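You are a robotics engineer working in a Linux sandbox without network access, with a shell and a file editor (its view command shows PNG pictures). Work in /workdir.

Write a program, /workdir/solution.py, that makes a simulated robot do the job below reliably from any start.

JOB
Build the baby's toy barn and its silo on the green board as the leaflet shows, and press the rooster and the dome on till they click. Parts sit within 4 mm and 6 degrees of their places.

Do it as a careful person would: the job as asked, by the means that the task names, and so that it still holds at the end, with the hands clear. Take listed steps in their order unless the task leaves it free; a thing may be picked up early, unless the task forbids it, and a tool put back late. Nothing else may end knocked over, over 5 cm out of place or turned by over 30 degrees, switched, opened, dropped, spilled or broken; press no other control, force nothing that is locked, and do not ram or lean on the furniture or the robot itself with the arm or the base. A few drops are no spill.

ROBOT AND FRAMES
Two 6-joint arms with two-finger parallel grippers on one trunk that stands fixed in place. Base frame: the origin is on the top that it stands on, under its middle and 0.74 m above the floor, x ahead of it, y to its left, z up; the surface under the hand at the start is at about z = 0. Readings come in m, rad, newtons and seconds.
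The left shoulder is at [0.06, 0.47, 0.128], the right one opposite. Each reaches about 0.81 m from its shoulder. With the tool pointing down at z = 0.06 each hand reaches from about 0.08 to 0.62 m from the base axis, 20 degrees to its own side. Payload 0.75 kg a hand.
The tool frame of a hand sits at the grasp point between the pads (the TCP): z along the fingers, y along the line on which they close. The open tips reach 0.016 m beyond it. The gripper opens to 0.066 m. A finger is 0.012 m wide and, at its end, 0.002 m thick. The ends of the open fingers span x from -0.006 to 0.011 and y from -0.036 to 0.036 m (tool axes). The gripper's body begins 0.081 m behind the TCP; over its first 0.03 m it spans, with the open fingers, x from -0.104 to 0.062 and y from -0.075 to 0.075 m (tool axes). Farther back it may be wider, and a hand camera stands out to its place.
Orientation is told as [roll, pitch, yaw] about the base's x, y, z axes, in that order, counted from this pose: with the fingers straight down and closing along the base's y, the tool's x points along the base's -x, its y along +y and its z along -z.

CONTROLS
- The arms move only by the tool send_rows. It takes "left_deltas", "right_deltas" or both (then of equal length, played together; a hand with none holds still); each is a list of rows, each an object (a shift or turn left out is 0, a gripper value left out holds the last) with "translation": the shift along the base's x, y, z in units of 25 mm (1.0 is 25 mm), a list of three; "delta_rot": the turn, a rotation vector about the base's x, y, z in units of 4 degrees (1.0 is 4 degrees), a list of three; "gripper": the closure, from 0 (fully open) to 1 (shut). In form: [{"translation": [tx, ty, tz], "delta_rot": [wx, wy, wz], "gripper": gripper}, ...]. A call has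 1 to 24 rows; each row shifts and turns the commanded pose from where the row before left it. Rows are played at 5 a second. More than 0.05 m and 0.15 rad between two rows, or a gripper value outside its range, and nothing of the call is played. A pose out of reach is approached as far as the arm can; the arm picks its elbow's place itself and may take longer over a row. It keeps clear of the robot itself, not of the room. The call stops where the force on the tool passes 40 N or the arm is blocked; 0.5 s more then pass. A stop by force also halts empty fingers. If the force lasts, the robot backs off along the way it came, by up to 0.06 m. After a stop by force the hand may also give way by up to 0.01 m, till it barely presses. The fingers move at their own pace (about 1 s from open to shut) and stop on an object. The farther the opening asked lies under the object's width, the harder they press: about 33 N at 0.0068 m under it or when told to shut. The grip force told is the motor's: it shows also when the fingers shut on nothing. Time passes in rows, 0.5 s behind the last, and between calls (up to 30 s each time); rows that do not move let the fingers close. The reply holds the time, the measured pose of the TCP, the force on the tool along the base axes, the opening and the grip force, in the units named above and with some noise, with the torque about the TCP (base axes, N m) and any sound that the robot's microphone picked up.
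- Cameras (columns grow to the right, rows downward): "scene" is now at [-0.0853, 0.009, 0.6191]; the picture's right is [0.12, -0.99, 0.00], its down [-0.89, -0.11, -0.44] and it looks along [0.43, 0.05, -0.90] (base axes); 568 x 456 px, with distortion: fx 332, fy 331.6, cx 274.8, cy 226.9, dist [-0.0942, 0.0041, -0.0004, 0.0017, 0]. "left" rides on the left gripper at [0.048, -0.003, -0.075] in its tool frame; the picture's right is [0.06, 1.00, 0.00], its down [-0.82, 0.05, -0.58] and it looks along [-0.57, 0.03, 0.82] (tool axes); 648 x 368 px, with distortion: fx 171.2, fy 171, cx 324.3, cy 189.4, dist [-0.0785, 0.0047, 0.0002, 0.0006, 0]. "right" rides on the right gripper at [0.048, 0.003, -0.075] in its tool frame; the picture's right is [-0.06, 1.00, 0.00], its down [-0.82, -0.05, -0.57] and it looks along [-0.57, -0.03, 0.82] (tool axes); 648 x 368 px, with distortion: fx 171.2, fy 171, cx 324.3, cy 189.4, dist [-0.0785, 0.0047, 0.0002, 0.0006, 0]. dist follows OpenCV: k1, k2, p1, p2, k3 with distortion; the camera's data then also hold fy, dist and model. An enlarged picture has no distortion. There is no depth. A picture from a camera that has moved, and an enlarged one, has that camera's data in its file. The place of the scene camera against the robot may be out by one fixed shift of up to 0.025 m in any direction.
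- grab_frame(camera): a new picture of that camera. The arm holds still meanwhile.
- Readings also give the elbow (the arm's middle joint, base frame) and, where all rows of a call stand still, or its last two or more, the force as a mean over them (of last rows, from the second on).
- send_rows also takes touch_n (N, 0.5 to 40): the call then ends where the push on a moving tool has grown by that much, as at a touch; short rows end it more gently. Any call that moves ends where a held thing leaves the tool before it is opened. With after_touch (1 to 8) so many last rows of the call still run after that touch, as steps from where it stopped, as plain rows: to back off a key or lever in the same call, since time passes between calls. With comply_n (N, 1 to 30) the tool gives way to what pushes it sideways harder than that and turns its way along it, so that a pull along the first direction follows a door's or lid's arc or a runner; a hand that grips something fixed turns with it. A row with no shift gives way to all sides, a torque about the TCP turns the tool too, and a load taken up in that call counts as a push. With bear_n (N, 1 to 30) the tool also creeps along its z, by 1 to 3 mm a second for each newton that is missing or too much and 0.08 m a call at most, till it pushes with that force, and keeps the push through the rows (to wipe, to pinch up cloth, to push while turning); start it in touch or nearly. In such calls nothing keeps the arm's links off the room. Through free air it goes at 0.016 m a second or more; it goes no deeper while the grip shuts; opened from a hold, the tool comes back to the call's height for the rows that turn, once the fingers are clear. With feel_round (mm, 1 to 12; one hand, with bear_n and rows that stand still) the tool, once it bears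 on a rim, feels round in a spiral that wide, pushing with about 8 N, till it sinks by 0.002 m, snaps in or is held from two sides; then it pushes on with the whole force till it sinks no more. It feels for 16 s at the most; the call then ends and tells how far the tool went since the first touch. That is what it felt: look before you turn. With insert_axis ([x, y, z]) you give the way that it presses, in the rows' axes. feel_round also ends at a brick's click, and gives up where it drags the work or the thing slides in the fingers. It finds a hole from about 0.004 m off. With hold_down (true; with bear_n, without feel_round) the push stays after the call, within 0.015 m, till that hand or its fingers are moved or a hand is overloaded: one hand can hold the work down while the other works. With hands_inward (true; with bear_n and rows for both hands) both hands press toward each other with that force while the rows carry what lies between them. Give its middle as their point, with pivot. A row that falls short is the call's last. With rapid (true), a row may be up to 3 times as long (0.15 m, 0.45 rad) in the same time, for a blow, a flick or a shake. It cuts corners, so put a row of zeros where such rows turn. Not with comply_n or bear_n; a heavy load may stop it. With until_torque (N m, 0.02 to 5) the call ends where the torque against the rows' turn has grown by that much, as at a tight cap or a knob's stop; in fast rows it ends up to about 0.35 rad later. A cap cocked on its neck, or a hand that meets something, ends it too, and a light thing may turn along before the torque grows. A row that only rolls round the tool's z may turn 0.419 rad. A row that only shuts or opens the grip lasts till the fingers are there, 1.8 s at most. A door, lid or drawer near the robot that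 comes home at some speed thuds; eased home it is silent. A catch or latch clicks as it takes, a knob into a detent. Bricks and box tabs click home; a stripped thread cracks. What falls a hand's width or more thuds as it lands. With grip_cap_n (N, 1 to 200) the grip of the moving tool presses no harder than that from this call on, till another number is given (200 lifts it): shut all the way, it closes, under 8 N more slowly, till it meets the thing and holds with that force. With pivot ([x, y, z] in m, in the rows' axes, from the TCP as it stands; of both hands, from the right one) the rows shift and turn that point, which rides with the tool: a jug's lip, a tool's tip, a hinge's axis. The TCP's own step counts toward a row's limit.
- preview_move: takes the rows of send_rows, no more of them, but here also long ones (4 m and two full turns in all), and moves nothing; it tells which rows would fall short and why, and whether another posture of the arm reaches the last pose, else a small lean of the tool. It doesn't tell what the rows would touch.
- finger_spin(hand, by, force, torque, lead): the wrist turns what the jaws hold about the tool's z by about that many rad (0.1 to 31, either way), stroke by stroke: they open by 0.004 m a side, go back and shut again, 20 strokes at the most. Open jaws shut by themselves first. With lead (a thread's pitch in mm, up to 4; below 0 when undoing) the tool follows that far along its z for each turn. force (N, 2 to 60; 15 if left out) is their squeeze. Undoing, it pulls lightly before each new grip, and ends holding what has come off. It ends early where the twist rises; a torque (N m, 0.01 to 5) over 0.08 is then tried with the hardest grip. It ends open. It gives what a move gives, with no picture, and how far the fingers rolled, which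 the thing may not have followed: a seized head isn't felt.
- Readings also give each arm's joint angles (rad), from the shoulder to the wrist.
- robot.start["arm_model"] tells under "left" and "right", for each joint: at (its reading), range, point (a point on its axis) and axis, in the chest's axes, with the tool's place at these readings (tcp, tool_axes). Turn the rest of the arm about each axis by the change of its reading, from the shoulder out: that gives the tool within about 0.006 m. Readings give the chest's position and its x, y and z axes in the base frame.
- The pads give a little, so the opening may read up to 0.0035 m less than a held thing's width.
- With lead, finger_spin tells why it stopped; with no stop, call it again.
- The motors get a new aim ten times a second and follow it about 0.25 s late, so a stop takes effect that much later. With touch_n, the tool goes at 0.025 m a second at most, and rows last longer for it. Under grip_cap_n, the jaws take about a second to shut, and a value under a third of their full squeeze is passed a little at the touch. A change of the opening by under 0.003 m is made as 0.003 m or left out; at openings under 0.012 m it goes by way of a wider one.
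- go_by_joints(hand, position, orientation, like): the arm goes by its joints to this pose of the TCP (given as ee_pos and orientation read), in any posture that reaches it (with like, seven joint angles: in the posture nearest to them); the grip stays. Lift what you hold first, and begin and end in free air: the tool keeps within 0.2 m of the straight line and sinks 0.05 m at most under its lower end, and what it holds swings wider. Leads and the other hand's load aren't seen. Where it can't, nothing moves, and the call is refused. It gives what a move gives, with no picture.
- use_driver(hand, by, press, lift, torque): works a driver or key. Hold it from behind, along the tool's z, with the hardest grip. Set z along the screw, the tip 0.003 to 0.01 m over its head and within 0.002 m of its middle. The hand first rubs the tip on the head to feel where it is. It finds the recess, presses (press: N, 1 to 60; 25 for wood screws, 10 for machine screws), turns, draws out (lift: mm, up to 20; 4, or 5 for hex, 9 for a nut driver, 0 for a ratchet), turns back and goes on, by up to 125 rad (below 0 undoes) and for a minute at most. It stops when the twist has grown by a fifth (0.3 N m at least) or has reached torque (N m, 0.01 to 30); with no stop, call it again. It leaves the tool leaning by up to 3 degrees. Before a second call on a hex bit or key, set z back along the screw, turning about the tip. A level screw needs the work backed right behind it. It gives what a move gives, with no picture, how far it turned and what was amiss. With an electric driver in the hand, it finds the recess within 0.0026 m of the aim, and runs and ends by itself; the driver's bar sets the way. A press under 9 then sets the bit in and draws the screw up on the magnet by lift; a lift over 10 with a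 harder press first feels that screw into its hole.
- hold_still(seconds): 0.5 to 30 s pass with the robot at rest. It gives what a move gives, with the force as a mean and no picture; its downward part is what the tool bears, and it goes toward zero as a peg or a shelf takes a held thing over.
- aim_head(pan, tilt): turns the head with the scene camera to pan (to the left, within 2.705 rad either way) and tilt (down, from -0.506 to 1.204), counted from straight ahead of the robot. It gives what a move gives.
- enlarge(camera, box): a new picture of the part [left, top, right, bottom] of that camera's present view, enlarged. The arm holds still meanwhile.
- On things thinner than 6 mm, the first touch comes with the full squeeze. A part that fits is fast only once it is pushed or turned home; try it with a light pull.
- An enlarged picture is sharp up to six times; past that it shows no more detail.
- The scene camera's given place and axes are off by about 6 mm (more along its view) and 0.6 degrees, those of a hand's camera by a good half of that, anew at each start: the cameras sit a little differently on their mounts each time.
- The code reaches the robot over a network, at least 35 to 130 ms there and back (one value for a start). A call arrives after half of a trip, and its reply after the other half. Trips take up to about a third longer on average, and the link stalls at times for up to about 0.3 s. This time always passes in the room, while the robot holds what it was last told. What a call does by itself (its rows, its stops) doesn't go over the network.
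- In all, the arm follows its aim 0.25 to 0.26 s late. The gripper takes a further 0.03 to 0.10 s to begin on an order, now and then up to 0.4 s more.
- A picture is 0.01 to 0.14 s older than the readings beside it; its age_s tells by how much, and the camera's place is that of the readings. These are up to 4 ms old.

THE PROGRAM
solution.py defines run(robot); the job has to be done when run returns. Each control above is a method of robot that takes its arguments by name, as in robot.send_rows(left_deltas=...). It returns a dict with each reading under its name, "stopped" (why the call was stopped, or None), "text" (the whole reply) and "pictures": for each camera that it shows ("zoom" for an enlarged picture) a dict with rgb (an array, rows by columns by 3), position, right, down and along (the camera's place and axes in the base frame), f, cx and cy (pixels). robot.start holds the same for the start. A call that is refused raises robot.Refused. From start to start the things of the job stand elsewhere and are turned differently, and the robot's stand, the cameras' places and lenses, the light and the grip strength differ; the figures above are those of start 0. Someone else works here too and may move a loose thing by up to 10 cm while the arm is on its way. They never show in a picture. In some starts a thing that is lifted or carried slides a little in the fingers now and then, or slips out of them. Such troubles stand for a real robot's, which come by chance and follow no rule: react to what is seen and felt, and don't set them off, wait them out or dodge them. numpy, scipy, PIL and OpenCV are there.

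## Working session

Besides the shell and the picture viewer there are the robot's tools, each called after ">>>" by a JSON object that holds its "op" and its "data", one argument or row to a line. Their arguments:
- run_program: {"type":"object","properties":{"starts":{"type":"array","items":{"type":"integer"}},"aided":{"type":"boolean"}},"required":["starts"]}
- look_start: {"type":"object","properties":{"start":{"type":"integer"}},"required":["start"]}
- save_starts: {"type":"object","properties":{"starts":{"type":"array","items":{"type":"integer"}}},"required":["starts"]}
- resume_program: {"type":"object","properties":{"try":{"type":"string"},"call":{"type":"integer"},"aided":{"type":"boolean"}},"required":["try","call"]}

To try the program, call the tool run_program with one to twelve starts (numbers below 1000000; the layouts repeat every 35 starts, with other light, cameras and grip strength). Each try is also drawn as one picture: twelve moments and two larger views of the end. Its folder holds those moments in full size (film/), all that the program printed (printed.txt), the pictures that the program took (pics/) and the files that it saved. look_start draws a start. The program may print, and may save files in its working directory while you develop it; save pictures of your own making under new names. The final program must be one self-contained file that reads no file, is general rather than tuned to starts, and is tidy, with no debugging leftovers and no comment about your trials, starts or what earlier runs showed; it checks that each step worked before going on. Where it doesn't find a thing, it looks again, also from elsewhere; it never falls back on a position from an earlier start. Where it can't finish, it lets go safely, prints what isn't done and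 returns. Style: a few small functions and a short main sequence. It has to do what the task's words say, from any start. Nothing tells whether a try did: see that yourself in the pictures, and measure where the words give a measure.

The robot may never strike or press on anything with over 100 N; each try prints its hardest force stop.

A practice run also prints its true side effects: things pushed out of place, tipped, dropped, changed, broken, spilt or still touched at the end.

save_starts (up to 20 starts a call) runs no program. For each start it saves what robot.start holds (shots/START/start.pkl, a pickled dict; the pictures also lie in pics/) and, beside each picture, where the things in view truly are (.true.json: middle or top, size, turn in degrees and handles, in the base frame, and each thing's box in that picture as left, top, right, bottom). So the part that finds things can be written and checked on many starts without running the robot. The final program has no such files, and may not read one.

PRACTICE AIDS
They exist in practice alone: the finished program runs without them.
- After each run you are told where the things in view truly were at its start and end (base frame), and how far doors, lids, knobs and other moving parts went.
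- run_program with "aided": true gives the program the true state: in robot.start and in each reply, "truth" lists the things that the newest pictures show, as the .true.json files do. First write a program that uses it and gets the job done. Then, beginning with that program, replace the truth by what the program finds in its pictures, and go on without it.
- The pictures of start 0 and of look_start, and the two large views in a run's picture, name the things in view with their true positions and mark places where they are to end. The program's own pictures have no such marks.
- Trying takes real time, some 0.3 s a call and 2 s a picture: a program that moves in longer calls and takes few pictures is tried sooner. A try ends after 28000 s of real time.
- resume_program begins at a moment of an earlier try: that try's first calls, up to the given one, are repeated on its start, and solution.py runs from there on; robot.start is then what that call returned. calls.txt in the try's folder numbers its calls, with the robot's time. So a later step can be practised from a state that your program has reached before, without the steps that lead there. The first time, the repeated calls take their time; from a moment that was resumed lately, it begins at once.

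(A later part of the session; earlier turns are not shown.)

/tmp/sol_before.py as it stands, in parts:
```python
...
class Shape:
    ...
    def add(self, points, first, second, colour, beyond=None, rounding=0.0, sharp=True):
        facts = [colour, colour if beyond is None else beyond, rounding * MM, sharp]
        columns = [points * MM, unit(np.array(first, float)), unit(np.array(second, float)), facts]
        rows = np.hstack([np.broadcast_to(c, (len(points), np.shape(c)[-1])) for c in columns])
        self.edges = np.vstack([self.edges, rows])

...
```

View /workdir/runs/044_start172/film.png

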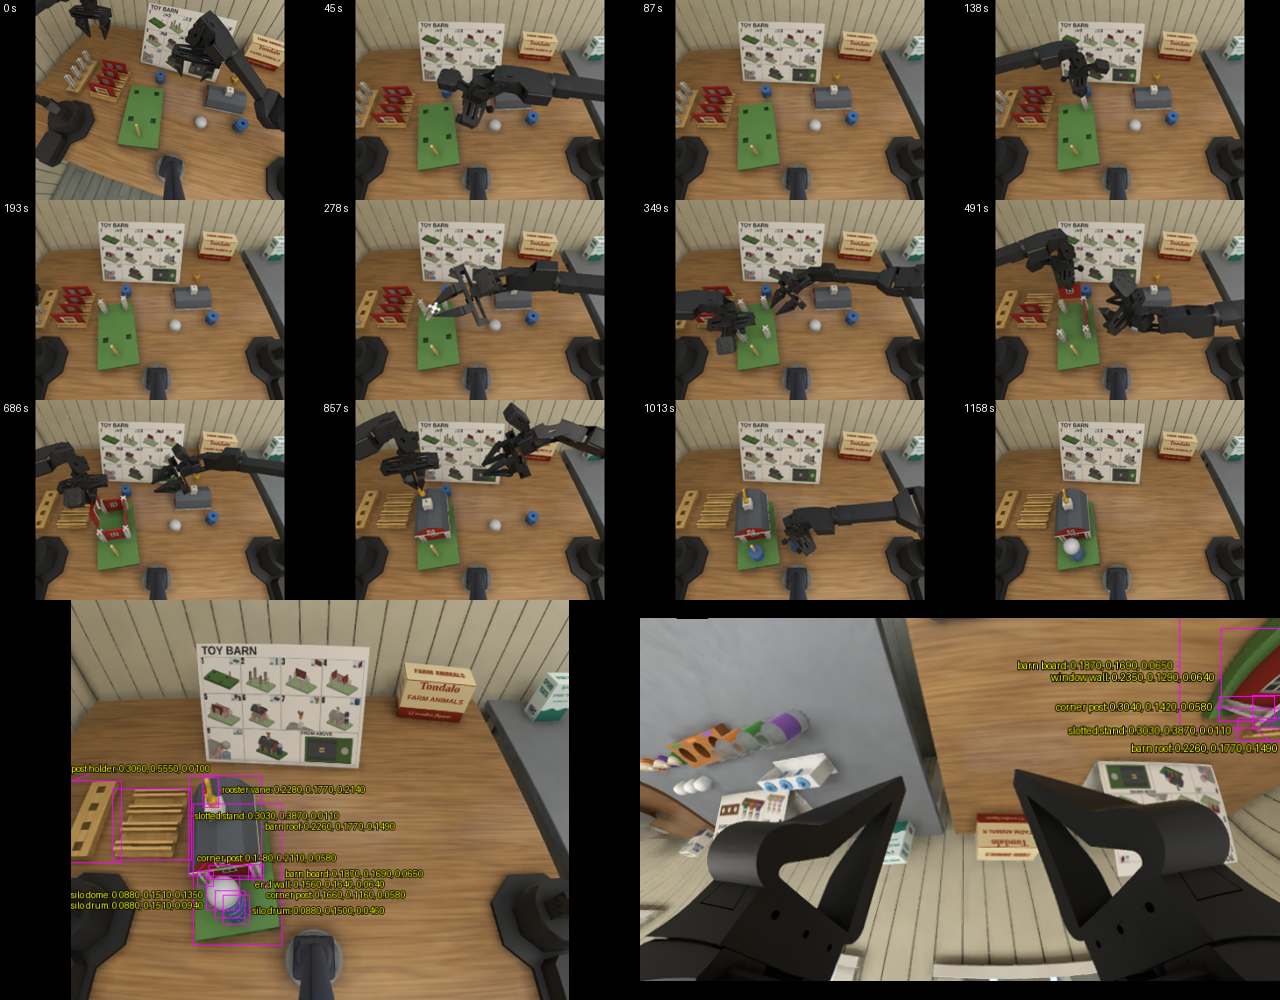

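```bash
mkdir -p /workdir/dev && cd /workdir && cat > dev/check044.py <<'EOF'
import numpy as np
# true end states as reported: board; window; end; end; door; 4 posts; roof; 2 drums; rooster; dome  (x, y, z in mm, turn)
E = {
172: [(187,169,65,-169),(235,129,64,10),(295,188,64,-80),(156,164,64,-79),(217,223,64,10),(148,211,58,-169),(166,116,58,-80),(286,236,58,-170),(304,142,58,-170),(226,177,149,10),(88,150,46,0),(88,151,94,0),(228,177,214,-170),(88,151,135,0)],
173: [(275,-53,65,24),(218,-25,64,-156),(173,-96,64,-66),(302,-40,64,-66),(256,-113,64,-156),(321,-85,58,-66),(193,-141,58,24),(283,3,58,24),(154,-53,58,-66),(238,-68,149,23),(366,-13,46,0),(366,-13,94,0),(236,-69,214,23),(366,-13,135,0)],
174: [(172,-76,65,83),(120,-110,64,-97),(158,-185,64,173),(175,-46,64,-7),(216,-121,64,83),(111,-179,58,84),(224,-52,58,-96),(128,-40,58,-97),(207,-191,58,-97),(167,-116,149,83),(184,24,94,0),(184,23,46,0),(167,-118,214,83),(184,24,135,0)],
175: [(220,95,65,10),(172,136,64,10),(112,77,64,100),(250,101,64,100),(189,41,64,-170),(258,53,58,-170),(241,148,58,-170),(120,29,58,-170),(103,124,58,-170),(180,88,149,10),(319,112,46,0),(319,112,94,0),(178,88,214,10),(318,112,135,0)],
176: [(305,-158,65,171),(337,-212,64,171),(275,-154,64,-99),(413,-175,64,-99),(352,-117,64,171),(283,-106,58,-9),(268,-201,58,-9),(421,-128,58,-9),(406,-223,58,-99),(345,-165,149,171),(206,-142,46,0),(206,-143,94,0),(347,-165,214,171),(206,-143,135,0)],
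177: [(263,-17,65,179),(303,-66,64,179),(373,-18,64,-91),(234,-16,64,-91),(304,30,64,-1),(234,32,58,-1),(233,-65,58,179),(374,30,58,-1),(373,-67,58,-1),(303,-18,149,179),(163,-15,94,0),(164,-15,46,0),(305,-18,214,179),(163,-15,135,0)],
178: [(280,119,65,-36),(276,182,64,-36),(192,185,64,-127),(304,102,64,54),(219,105,64,-37),(275,63,58,144),(332,140,58,-126),(163,146,58,143),(220,223,58,144),(247,144,149,143),(360,60,46,0),(361,60,94,0),(246,145,214,-37),(360,59,135,0)],
179: [(296,-36,65,2),(253,11,64,-178),(186,-39,64,-88),(325,-34,64,-87),(258,-84,64,-178),(188,-88,58,-178),(324,14,58,-178),(328,-82,58,92),(183,8,58,-178),(256,-36,149,2),(395,-31,46,0),(395,-31,94,0),(254,-36,214,2),(396,-31,135,0)],
180: [(301,130,65,86),(250,94,64,-94),(293,20,64,-4),(303,161,64,176),(346,87,64,86),(351,157,58,-94),(255,164,58,-94),(341,17,58,-4),(245,24,58,-95),(297,90,149,86),(309,230,94,0),(308,230,46,0),(297,88,214,85),(308,230,135,0)],
181: [(228,-67,65,-28),(214,-5,64,153),(131,-15,64,62),(256,-80,64,62),(171,-90,64,-28),(233,-123,58,62),(278,-38,58,-28),(109,-58,58,-27),(153,28,58,-28),(194,-48,149,152),(317,-112,94,0),(317,-113,46,0),(192,-47,214,-27),(317,-113,135,0)],
182: [(344,128,65,-93),(394,166,64,87),(349,238,64,176),(343,99,64,-3),(298,171,64,-93),(295,101,58,88),(391,96,58,87),(301,241,58,86),(397,235,58,87),(346,167,149,-93),(339,28,94,0),(339,29,46,0),(346,170,214,-92),(339,28,135,0)],
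183: [(237,-88,65,-89),(285,-46,64,-89),(236,23,64,1),(238,-117,64,-179),(189,-49,64,-89),(190,-119,58,1),(286,-117,58,1),(188,22,58,-88),(284,23,58,-89),(236,-48,149,91),(238,-187,94,0),(238,-187,46,0),(236,-46,214,-89),(238,-187,135,0)],
}
kinds = ['window','end','end','door']+['post']*4+['roof','drum','drum','rooster','dome']
P = {'window':([(-40,48,64)],0,180),'door':([(-40,-48,64)],0,180),'end':([(-110,0,64),(30,0,64)],90,180),
     'post':([(x,y,58) for x in(-110,30) for y in(-48,48)],0,90),'roof':([(-40,0,149)],0,180),
     'drum':([(100,0,46),(100,0,94)],0,None),'rooster':([(-42,0,214)],0,360),'dome':([(100,0,135)],0,None)}
for s,rows in E.items():
    bx,by,_,a = rows[0]; c,n=np.cos(np.radians(a)),np.sin(np.radians(a))
    worst=(0,''); wa=0; used=set(); rl=None
    for k,(x,y,z,t) in zip(kinds,rows[1:]):
        p=np.array([c*(x-bx)+n*(y-by),-n*(x-bx)+c*(y-by),z])
        places,yaw,sym=P[k]
        d=[np.linalg.norm(p-q) for q in places]; i=int(np.argmin(d)); used.add((k,i))
        worst=max(worst,(d[i],k))
        if sym: wa=max(wa,abs((t-a-yaw+sym/2)%sym-sym/2))
        if k=='rooster': rl=p.round(1)
    print(s,'places filled',len(used),'worst %.1f mm (%s)'%worst,'worst turn',wa,'rooster',rl)
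EOF
python3 dev/check044.py
python3 - <<'EOF'
from PIL import Image, ImageDraw
import glob
ims=[]
for s in range(172,184):
    f=sorted(glob.glob(f'/workdir/runs/044_start{s}/film/11_*.png'))[0]
    im=Image.open(f).convert('RGB'); ImageDraw.Draw(im).text((6,6),str(s),fill=(255,255,0)); ims.append(im)
w,h=ims[0].size
sheet=Image.new('RGB',(4*w,3*h))
for i,im in enumerate(ims): sheet.paste(im.resize((w,h)),((i%4)*w,(i//4)*h))
sheet.thumbnail((2000,2000)); sheet.save('/workdir/view/ends044.png'); print(sheet.size)
EOF
```

```text
172 places filled 13 worst 2.0 mm (end) worst turn 1.0 rooster [-41.8  -0.  214. ]
173 places filled 13 worst 2.3 mm (end) worst turn 1.0 rooster [-42.1   1.2 214. ]
174 places filled 13 worst 1.4 mm (door) worst turn 1.0 rooster [-4.23e+01 -2.00e-01  2.14e+02]
175 places filled 13 worst 1.1 mm (end) worst turn 0 rooster [-42.6   0.4 214. ]
176 places filled 13 worst 0.9 mm (roof) worst turn 0 rooster [-42.6   0.3 214. ]
177 places filled 13 worst 1.1 mm (end) worst turn 0 rooster [-42.    0.3 214. ]
178 places filled 13 worst 1.7 mm (end) worst turn 1.0 rooster [-42.8   1.  214. ]
179 places filled 13 worst 1.8 mm (drum) worst turn 1.0 rooster [-42.    1.5 214. ]
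180 places filled 13 worst 1.2 mm (roof) worst turn 1.0 rooster [-42.2   1.1 214. ]
181 places filled 13 worst 2.1 mm (drum) worst turn 1.0 rooster [-41.2   0.8 214. ]
182 places filled 13 worst 1.1 mm (end) worst turn 1.0 rooster [-4.20e+01 -2.00e-01  2.14e+02]
183 places filled 13 worst 1.4 mm (end) worst turn 1.0 rooster [-42.   -0.3 214. ]
(2000, 938)
```

```bash
cd /workdir && head -5 runs/044_start172/calls.txt | cut -c1-260; for s in 172 173 174 175 176 177 178 179 180 181 182 183; do echo "== $s"; grep -n -i -E "left the tool|snap|thud|click|heard" runs/044_start$s/calls.txt | cut -c1-240; done
```

```text
1 0.8 s go_by_joints
2 2.8 s send_rows
3 2.9 s enlarge
4 3.7 s go_by_joints
5 8.3 s send_rows
== 172
== 173
== 174
== 175
== 176
== 177
== 178
== 179
== 180
== 181
== 182
== 183
```

View /workdir/view/ends044.png

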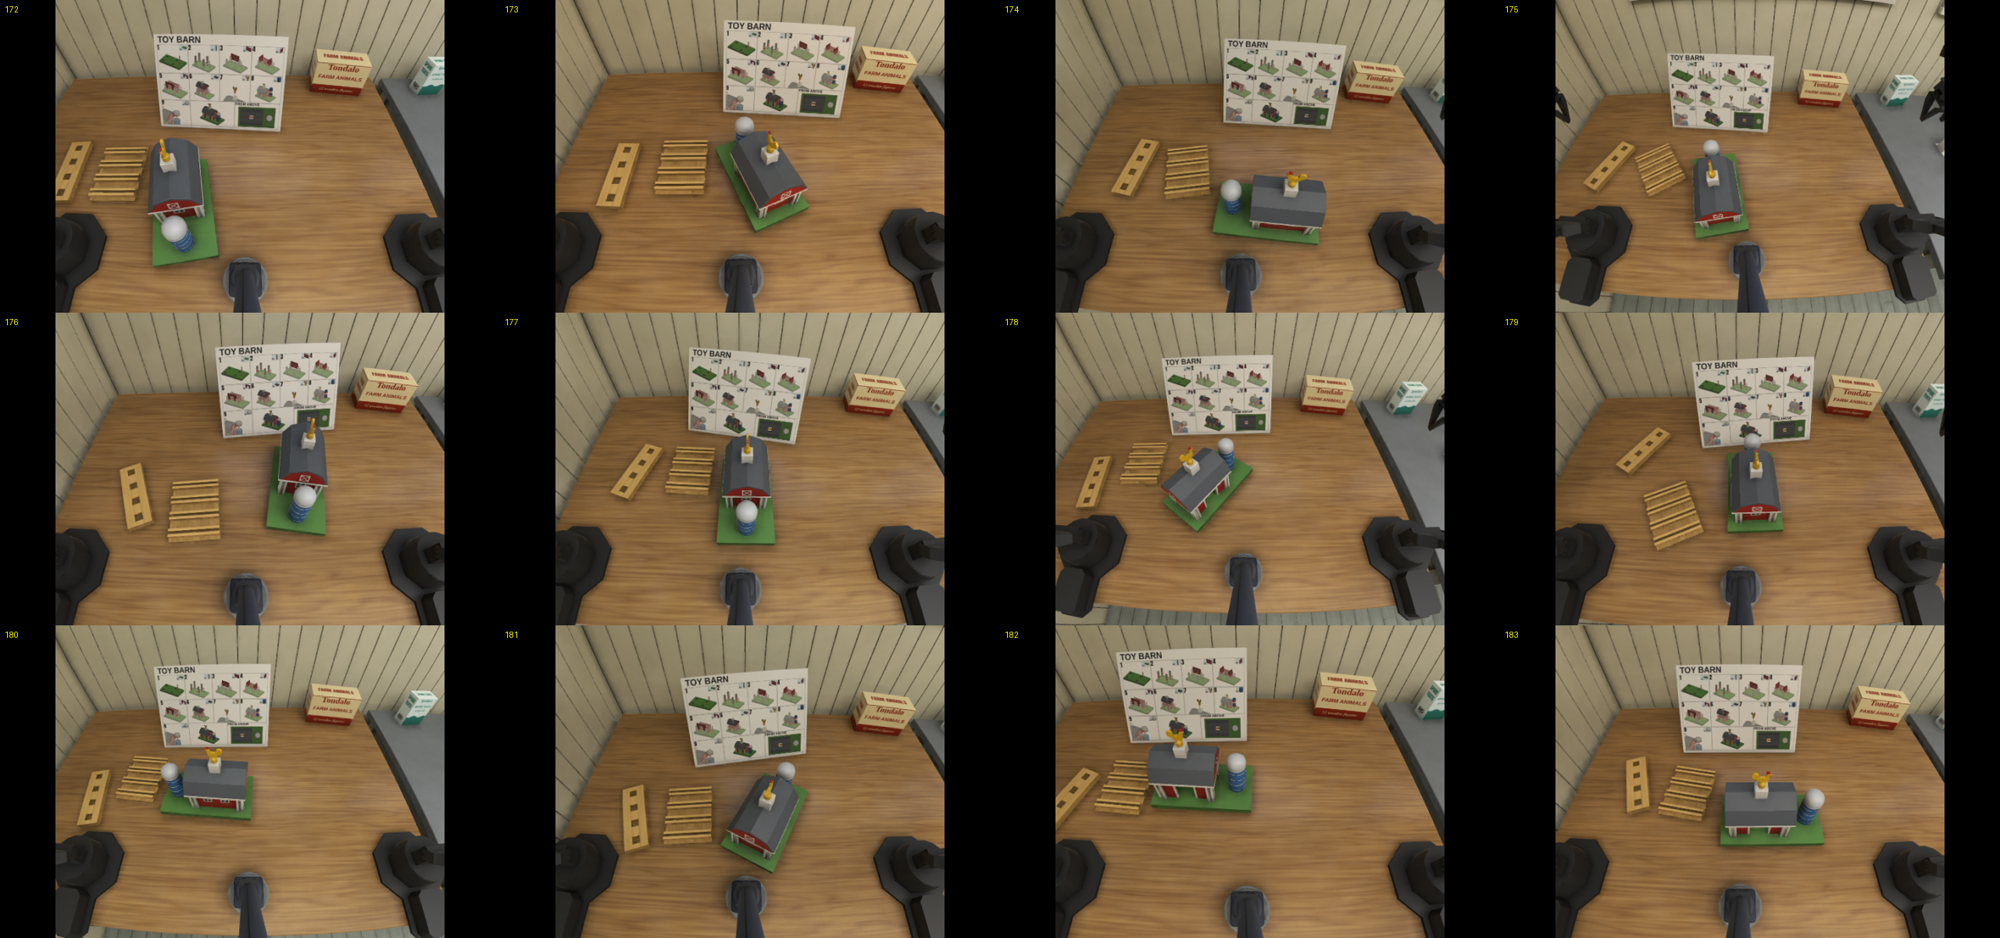

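```bash
cd /workdir && grep -n -E "snap|Mishap|Done:|left the tool" solution.py; sed -n '1760,2077p' solution.py
```

```text
635:class Mishap(Exception):
789:        self.clicked |= any(line.startswith("heard") and ("snap" in line or "click" in line)
851:                raise Mishap(f"the {self.name} arm was stopped: {reply['stopped']}")
1324:            raise Mishap(f"the {free[0].name} is not where it was")
1418:            raise Mishap("not found: " + ", ".join(group[0].name for group in self.lost))
1486:            raise Mishap(f"the {arm.name} arm has no clear way")
1571:        raise Mishap(f"the {part.name} is not where it was")
1589:    except Mishap:      # the robot halts if the part slides out of the other hand as this one takes it
1597:        raise Mishap(f"the {part.name} was not gripped well")
1614:        raise Mishap(f"the {arm.held.name} has left the fingers")
1668:        raise Mishap(f"there is no spot for the {part.name}")
1691:        raise Mishap(f"neither arm can get at the {leg.part.name}")
1711:    raise Mishap(f"no hand got a good hold of the {parts[0].name}")
1727:        raise Mishap(f"the {part.name} is not where it was in the fingers")
1729:        raise Mishap(f"what the {part.name} goes onto is not there")
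1739:        raise Mishap(f"the {base.name} or the {part.name} is not where it was")
1759:            raise Mishap(f"the {part.name} has slid too far in the fingers")
1776:    raise Mishap(f"the {part.name} did not go in")
1844:        raise Mishap(f"the {wall.name} has missed a groove")
1861:        raise Mishap(f"the {part.name} is not where it was put")
1871:    except Mishap:
1892:        raise Mishap(f"neither arm can press the {part.name}")
1961:        raise Mishap(f"the {step[0]} is not home yet")
2010:        except Mishap as mishap:
2011:            print("Mishap:", mishap)
2064:    except (Mishap, bench.robot.Refused) as reason:
2073:        print("Done: the barn and its silo stand, and the rooster and the dome have clicked.")
2074:    except (Unfinished, Mishap, robot.Refused) as reason:
        tip, mouth, depth = entries_left[0]
        aim = mouth.world @ pose(ASIDE[sinks.count(tip) % len(ASIDE)] * np.minimum(3 * shift, 1.3) * MM)
        above = arm.arc(arm.joints_for(arm.grasp_for(tip, aim)), GAP)
        hover = arm.pose_at(above) @ inverse(arm.hand.T) @ tip.world
        miss = abs(offset(tip, hover))
        if checks > 4 or checks and (miss[:3] < [1.5, 1.5, 2] * shift * MM).all() and miss[3:].max() < 3 * DEG:
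            arm.sink(tip.place[2] - mouth.place[2] + depth * MM)
            checks, sinks = 0, sinks + [tip]
        else:
            if (rise := max(entry.mouth.place[2] - entry.tip.place[2] for entry in entries_left)) > -MM:
                arm.slide(raised(arm.hand.T, rise + GAP + 2 * MM), 6 * MM)
            if abs(offset(tip, hover)[:3]).max() > GAP or miss[3:].max() > 3 * DEG:
                arm.slide(arm.grasp_for(tip, hover), 6 * MM)
            arm.settle(hover, tip, shift, (1.5, 1.5, 0.6))
            checks += 1
        watch(bench, arm, goal, seats, mouth.place)
    raise Mishap(f"the {part.name} did not go in")


def off_groove(wall, post):
    """Whether a wall's lower corner has come half way down a post outside its groove."""
    ends = np.outer([1, -1], np.vstack(wall.shape.corners)[:, 0].max() * X)
    x, y, z = min(carry(inverse(post.world) @ wall.world, ends), key=lambda end: np.linalg.norm(end[:2]))
    return z < 66 * MM and max(abs(x), abs(y)) > 8.9 * MM


def lower(bench, arm, goal, seats, patience):
    """Slides the held part down by sight, and eases it so many times where it binds. Tells if it got to its place."""
    part, aim, height = arm.held, np.inf, np.inf
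    while True:
        before, (*aside, height) = height, offset(part, goal.world)[:3]
        binds = height > min(aim + 6 * MM, before - MM)
        if height < 2.5 * MM or binds and not patience:
            return height < 4 * MM
        if binds or np.linalg.norm(aside) > 2.3 * MM:
            arm.settle(raised(goal.world, height + 2 * MM), part, (0.7, 0.7, 2), 1, 6)
        aim, patience = height - 25 * MM if height > 30 * MM else -MM, patience - binds
        arm.slide(arm.grasp_for(part, raised(goal.world, aim)), 5 * MM)
        watch(bench, arm, goal, seats, goal.place)
        if any(seat.name == "post" and off_groove(part, seat) for seat in seats):
            return False


def press(arm, frame, travel):
    """Presses straight down with a frame on the hand, harder and harder, till it clicks or has gone this far."""
    seat = aim = frame.world
    for force in range(3, 43, 3):
        if arm.clicked or arm.force[2] > 35 or frame.place[2] < seat[2, 3] - travel:
            break
        aim = raised(pose(0.6 * (seat - frame.world)[:3, 3] * [1, 1, 0]) @ aim, frame.place[2] - aim[2, 3])
        arm.push(frame, aim, force)
    arm.push(frame, raised(seat, frame.place[2] - seat[2, 3]), 0)


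def groove(post, goal):
    """The top of that groove of a post which faces a wall's place, turned like that place."""
    tops = carry(post.world, ring(5.2, 99, 4) * MM)
    mouth = Frame(pose(min(tops, key=lambda top: np.linalg.norm(top - goal.place)), goal.world[:3, :3]))
    mouth.attach(post)
    return mouth


def fit_wall(bench, arm, goal):
    """Tips a wall so that one lower corner goes into its groove first, then the other; then slides it down.

    On the way the wall is stirred a little, so that an end which has come down beside its groove finds it.
    """
    wall, posts, entries = arm.held, [], []
    half = np.vstack(wall.shape.corners)[:, 0].max()
    side = np.sign((inverse(wall.world) @ arm.camera.world)[0, 3])
    for end, room, depth in ((side, 2.3, 8), (-side, 1.0, 8)):
        corner = end * half * X
        posts.append(min(bench.placed("post"), key=lambda post: np.linalg.norm(post.place - carry(goal.world, corner))))
        mouth = groove(posts[-1], goal)
        mouth.T = mouth.T @ pose(-end * room * MM * X) @ about(Y, side * min(7.5 * MM / half, 8.5 * DEG))
        entries.append(Entry(Frame(pose(corner), wall), mouth, depth))
    enter(bench, arm, goal, entries, posts, (0.8, 0.22, 1.5))
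    for height in (66, 38, 26, 38):
        stirred = arm.grasp_for(wall, goal.world @ pose((STIR + height * Z) * MM))
        arm.slide(stirred[0], 4 * MM)
        arm.follow(arm.joints_for(stirred), 1.5 * MM)
        if lower(bench, arm, goal, posts, 0):
            return
    if any(off_groove(wall, post) for post in posts):
        raise Mishap(f"the {wall.name} has missed a groove")


def fit_part(bench, arm, goal):
    """Puts the held part into its socket or over its peg, and presses it if it is one that clicks."""
    part, seats = arm.held, [] if goal.parent is goal.root else [goal.parent]
    mouth = Frame(pose(entry_depth(part, goal.world) * Z), goal)
    enter(bench, arm, goal, [Entry(part, mouth, 7)], seats, (0.5, 0.5, 1.5))
    if lower(bench, arm, goal, seats, 3) and part.name in BUTTONS:
        press(arm, part, 4 * MM)


def inspect(bench, arm, part, fall=0.0):
    """Sees where a part has come to rest, which may have sunk by up to so much since it was let go."""
    part.world = raised(part.world, -fall / 2)
    loose = {part.root: on_top(1, 0.4), part: spread((1.5, 1.5, 1.5 + fall / 2 / MM), 1.5)}
    if not bench.shows(bench.look(arm, loose, corners_of([part], 30)), part):
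        raise Mishap(f"the {part.name} is not where it was put")


def put(bench, arm, goal):
    """Fits the held part into its place and lets go of it."""
    part, goal.T = arm.held, goal.T @ best_turn(bench, arm, goal.world)[1]
    part.haunts += (goal,)
    arrive(bench, arm, goal)
    try:
        (fit_wall if "wall" in part.name and goal.root is bench.board else fit_part)(bench, arm, goal)
    except Mishap:
        if not arm.clicked:
            raise
    part.attach(goal.parent)
    if part.name in BUTTONS and part.place[2] < goal.place[2] + 4 * MM:
        part.world = goal.world
    release(arm)
    inspect(bench, arm, part, max(part.place[2] - goal.place[2], 0))


def press_home(bench, part):
    """Presses a part that lies loosely in its place, with the edge of the shut fingertips."""
    button, ways = pose(np.array(BUTTONS[part.name]) * MM), []
    turns = about(Z, np.arange(0, 360, 20 if part.name == "dome" else 180) * DEG)
    for arm, lean in itertools.product(bench.arms, range(-48, 49, 12)):
        edge = np.array([2.5 - 4.5 * np.sign(lean), 0, 16]) * MM
        touches = button @ turns @ about(Z, 90 * DEG) @ about(Y, lean * DEG) @ DOWN @ pose(-edge)
        costs = strain(arm, visit(part.world @ touches, LIFTS[:1]), 0, bench.but(part)) + (lean / 30) ** 2
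        ways.append((costs.min(), arm, touches[costs.argmin()], edge))
    cost, arm, touch, edge = min(ways, key=lambda way: way[0])
    if np.isinf(cost):
        raise Mishap(f"neither arm can press the {part.name}")
    bench.go_home(bench.other(arm))
    approach(bench, arm, part, raised(touch, MM), 0)
    press(arm, Frame(pose(edge), arm.hand), 10 * MM)
    arm.slide(arm.hand.T @ pose(-BACK * Z))
    inspect(bench, arm, part)


# ---------------------------------------------------------------- the job

# The leaflet's steps: each part with its place (mm) and its turn (degrees) on the board.
STEPS = [("post", (x, y, 8), 0) for x, y in SOCKETS] + [
    ("window wall", (-40, 48, 22), 0), ("end wall", (-110, 0, 22), 90), ("end wall", (30, 0, 22), 90),
    ("door wall", (-40, -48, 22), 0), ("roof", (-40, 0, 101), 0), ("rooster", (-40, 0, 187), 0),
    ("drum", (100, 0, 22), 0), ("drum", (100, 0, 70), 0), ("dome", (100, 0, 118), 0)]
ROOF = [step[0] for step in STEPS].index("roof")
BUTTONS = {"rooster": (-2.5, 0, 33.7), "dome": (0, 0, 34)}      # where to press the parts that click


def goal_of(bench, step):
    """The frame of a step's place. The rooster's rides on the roof, the others on the board."""
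    name, place, yaw = step
    goal = Frame(pose(np.array(place) * MM) @ about(Z, yaw * DEG), bench.board)
    for roof in bench.placed("roof") if name == "rooster" else ():
        goal.world = pose(carry(roof.world, 86 * MM * Z), goal.world[:3, :3])
        goal.attach(roof)
    return goal


def sits(part, goal):
    """Whether a part is within 4 mm, at its foot and at its middle, and within 6 degrees of its place."""
    axis = np.outer([0, np.vstack(part.shape.corners)[:, 2].max() / 2], Z)
    off = np.linalg.norm(carry(part.world, axis) - carry(goal.world, axis), axis=1).max()
    askew = min(np.linalg.norm(gap(T, part.world)[3:]) for T in goal.world @ KINDS[part.name].turns)
    return off < 4 * MM and (askew < 6 * DEG or part.name in ("drum", "dome"))


def seated(bench, step):
    """The part that sits in a step's place, if any."""
    return next((part for part in bench.placed(step[0]) if sits(part, goal_of(bench, step))), None)


def undone(bench):
    """The steps that are still to do. What is under the roof was checked as it went in."""
    steps = STEPS[ROOF:] if seated(bench, STEPS[ROOF]) else STEPS
    return [step for step in steps if not (step[0] in bench.clicked if step[0] in BUTTONS else seated(bench, step))]


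def spares(bench, step, within=np.inf):
    """The parts that could fill a step's place and that come this near to it, as seen from above."""
    used, place = [seated(bench, other) for other in STEPS], goal_of(bench, step).place
    parts = [thing for thing in bench.but(*used) if thing.name == step[0]]
    outlines = [np.vstack([part.place, carry(part.world, part.shape.edges[:, :3])]) for part in parts]
    return [part for part, points in zip(parts, outlines) if np.hypot(*(points - place).T[:2]).min() < within]


def build(bench, step):
    """Does one step, and sees that the part sits in its place and has clicked if it should."""
    goal = goal_of(bench, step)
    for arm in bench.arms:
        arm.clicked = False
    try:
        if part := seated(bench, step):
            press_home(bench, part)
        else:
            put(bench, fetch(bench, spares(bench, step, 20 * MM) or spares(bench, step), goal.world), goal)
    finally:
        bench.clicked.update(step[0] for arm in bench.arms if arm.clicked)
    if step in undone(bench):
        raise Mishap(f"the {step[0]} is not home yet")


def clear_hands(bench):
    """Takes both hands out from among the things, and home."""
    reply = bench.robot.hold_still(seconds=1)
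    for arm in bench.arms:
        arm.read(reply)
        if arm.held and abs(arm.width - arm.pinch) > 3 * MM:
            bench.forget(arm.held)
            arm.held = None
    for arm in sorted((arm for arm in bench.arms if arm.away), key=lambda arm: bool(arm.held)):
        if arm.held:
            lift(bench, arm)
        elif clearance(*arm.balls(arm.joints, arm.width), bench.things) < 15 * MM:
            release(arm)
        bench.go_home(arm)


def recover(bench):
    """Brings the hands clear, and sees where everything is."""
    clear_hands(bench)
    for arm in bench.arms:
        arm.sync()
    bench.take_stock()


def empty_hands(bench):
    """Sets down what the hands hold, and takes them clear."""
    for arm in bench.arms:
        if arm.held:
            set_down(bench, arm)
    clear_hands(bench)


def insist(bench, action, *arguments):
    """Carries out an action. After a mishap it takes stock and tries again.

    If the mishaps go on, it learns the arms' errors afresh and takes the part anew.
    """
    for attempt in range(12):
        try:
            if attempt:
                recover(bench)
            for arm in bench.arms if attempt % 4 == 2 and bench.board else ():
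                bench.calibrate(arm)
            if attempt in (4, 8):
                empty_hands(bench)
            return action(*arguments)
        except Mishap as mishap:
            print("Mishap:", mishap)
            for arm in bench.arms:
                arm.snags += [arm.joints] * arm.away
    raise Unfinished("too many mishaps")


def prepare(bench):
    """Clears the view, learns the robot's errors and finds the parts."""
    for arm in bench.arms:
        arm.sync()
        arm.follow([arm.arc(arm.joints, 0.1), arm.home], PACE, OPEN)
        bench.find_fingers(arm)
    bench.find_wall()
    bench.find_board()
    bench.find_fixture("leaflet", np.arange(0.42, 0.66, 0.07), np.arange(-0.3, 0.31, 0.1))
    bench.find_fixture("carton", np.arange(0.62, 0.73, 0.05), np.arange(-0.65, -0.24, 0.05))
    for arm in bench.arms:
        insist(bench, bench.calibrate, arm)
    bench.lost = [new_group(name) for name in ("stand", "holder", "roof", "drum", "drum", "dome", "rooster")]
    insist(bench, bench.find)


def stuck(bench):
    """The steps that aren't done, though a part is at their place."""
    return [step for step in undone(bench) if spares(bench, step, 20 * MM)]


def advance(bench):
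    """Does the first step that isn't done. A wall that is stuck comes before it, since it pushes the rest aside."""
    if stuck(bench):
        recover(bench)
        for arm in bench.arms:
            bench.survey(arm, 2)
    for step in [step for step in stuck(bench) if "wall" in step[0]][-1:] or undone(bench)[:1]:
        build(bench, step)


def assemble(bench):
    """Does the steps in their order, till a last look with the hands clear finds them all done."""
    for _ in range(2 * len(STEPS)):
        insist(bench, advance, bench)
        if not undone(bench):
            insist(bench, recover, bench)
        if not undone(bench):
            return
    raise Unfinished("the parts don't stay in their places")


def let_go(bench):
    """Sets down what the hands still hold, and takes them clear."""
    try:
        clear_hands(bench)
        empty_hands(bench)
    except (Mishap, bench.robot.Refused) as reason:
        print("The hands could not be cleared:", reason)


def run(robot):
    bench = Bench(robot)
    try:
        prepare(bench)
        assemble(bench)
        print("Done: the barn and its silo stand, and the rooster and the dome have clicked.")
    except (Unfinished, Mishap, robot.Refused) as reason:
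        print("Stopped:", reason)
        let_go(bench)
        print("Not done:", ", ".join(step[0] for step in (undone(bench) if bench.board else STEPS)))
```

View /workdir/runs/044_start180/film.png

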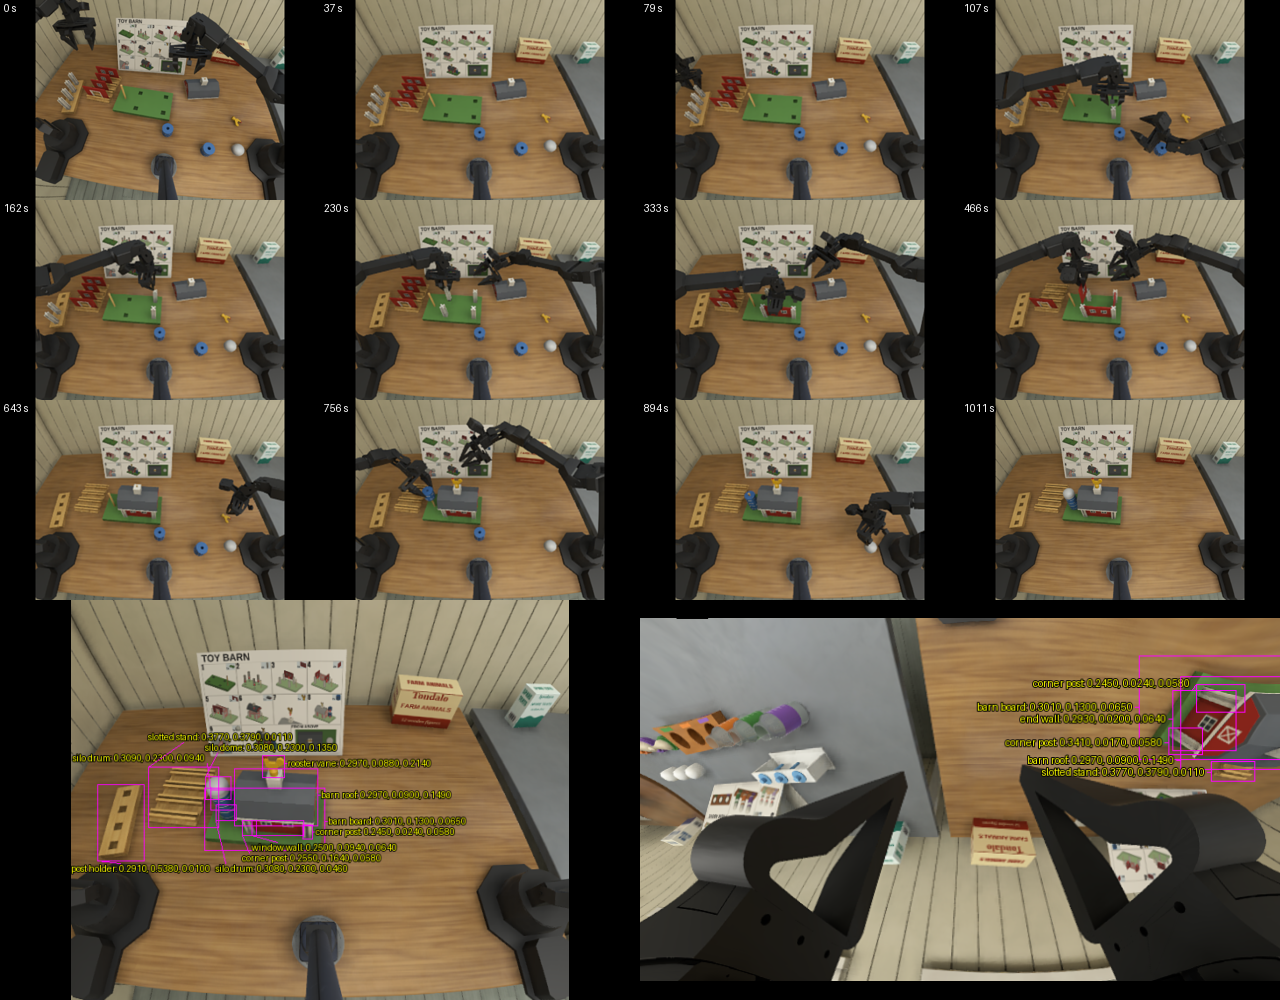

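View /workdir/runs/044_start173/film.png

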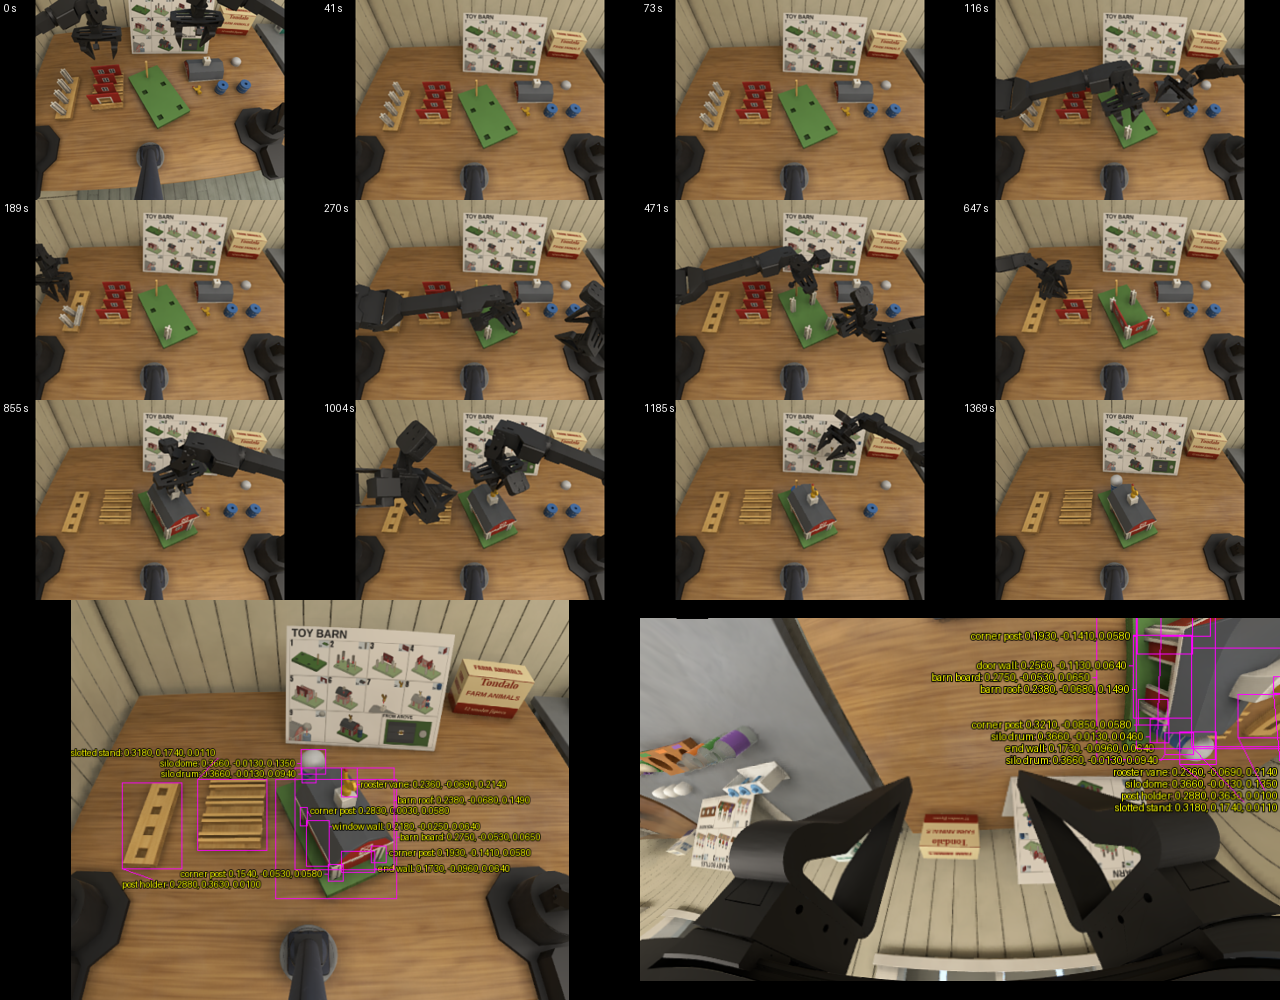

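```bash
cd /workdir && python3 - <<'EOF'
from PIL import Image, ImageDraw
import glob
# leaflet centres read off the contact sheet (sheet px), per start
C={172:(220,82),173:(788,68),174:(1285,82),175:(1718,92),176:(278,390),177:(748,395),178:(1218,395),179:(1752,402),180:(212,705),181:(745,717),182:(1182,695),183:(1740,708)}
tiles=[]
for i,s in enumerate(range(172,184)):
    im=Image.open(sorted(glob.glob(f'runs/044_start{s}/film/02_*.png'))[0]).convert('RGB')
    k=im.size[0]/500; x=(C[s][0]-500*(i%4))*k; y=(C[s][1]-312.7*(i//4))*k
    t=im.crop((int(x-72*k),int(y-54*k),int(x+72*k),int(y+54*k))).resize((480,360),Image.LANCZOS)
    ImageDraw.Draw(t).text((4,4),str(s),fill=(255,0,0)); tiles.append(t)
sheet=Image.new('RGB',(1920,1080))
for i,t in enumerate(tiles): sheet.paste(t,((i%4)*480,(i//4)*360))
sheet.save('view/leaf044.png')
EOF
cmp solution.py runs/044_start183/solution.py && echo "solution.py is the version that was tried"
```

```text
solution.py is the version that was tried
```

View /workdir/view/leaf044.png

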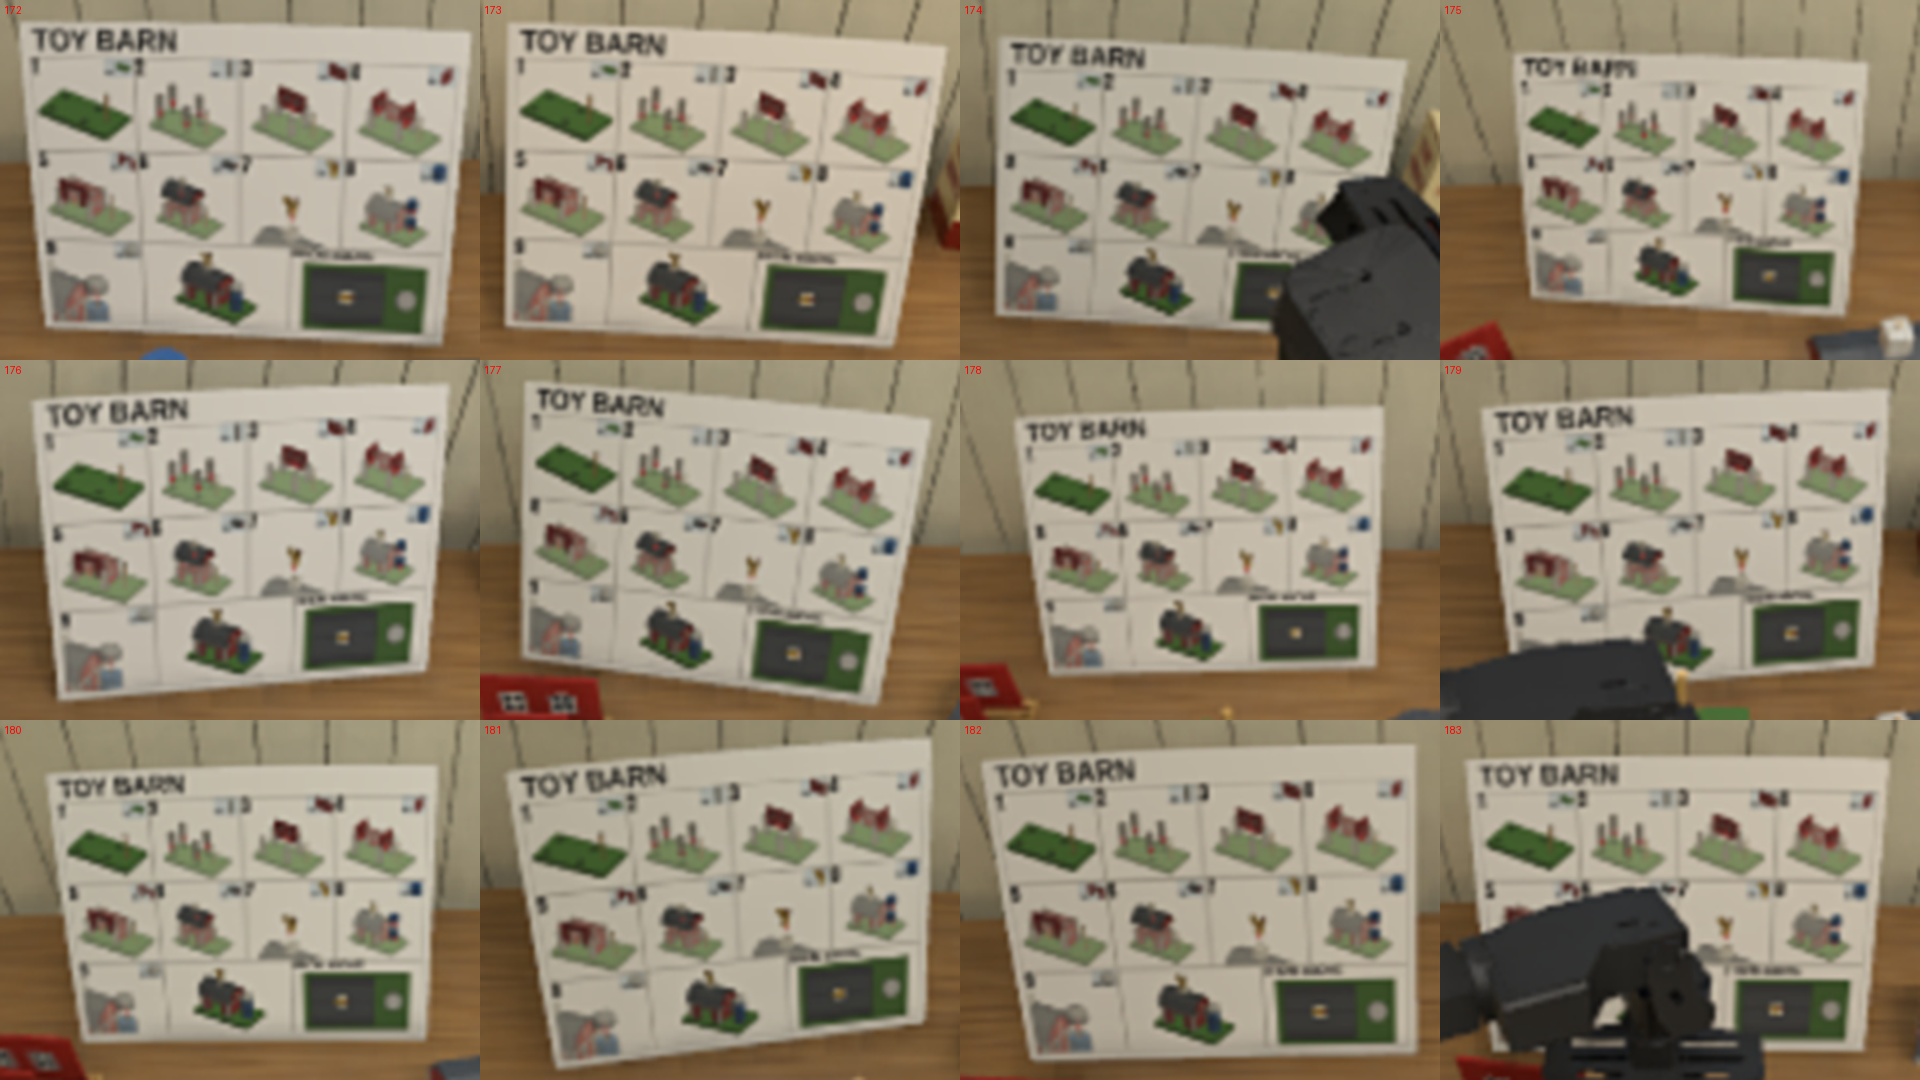

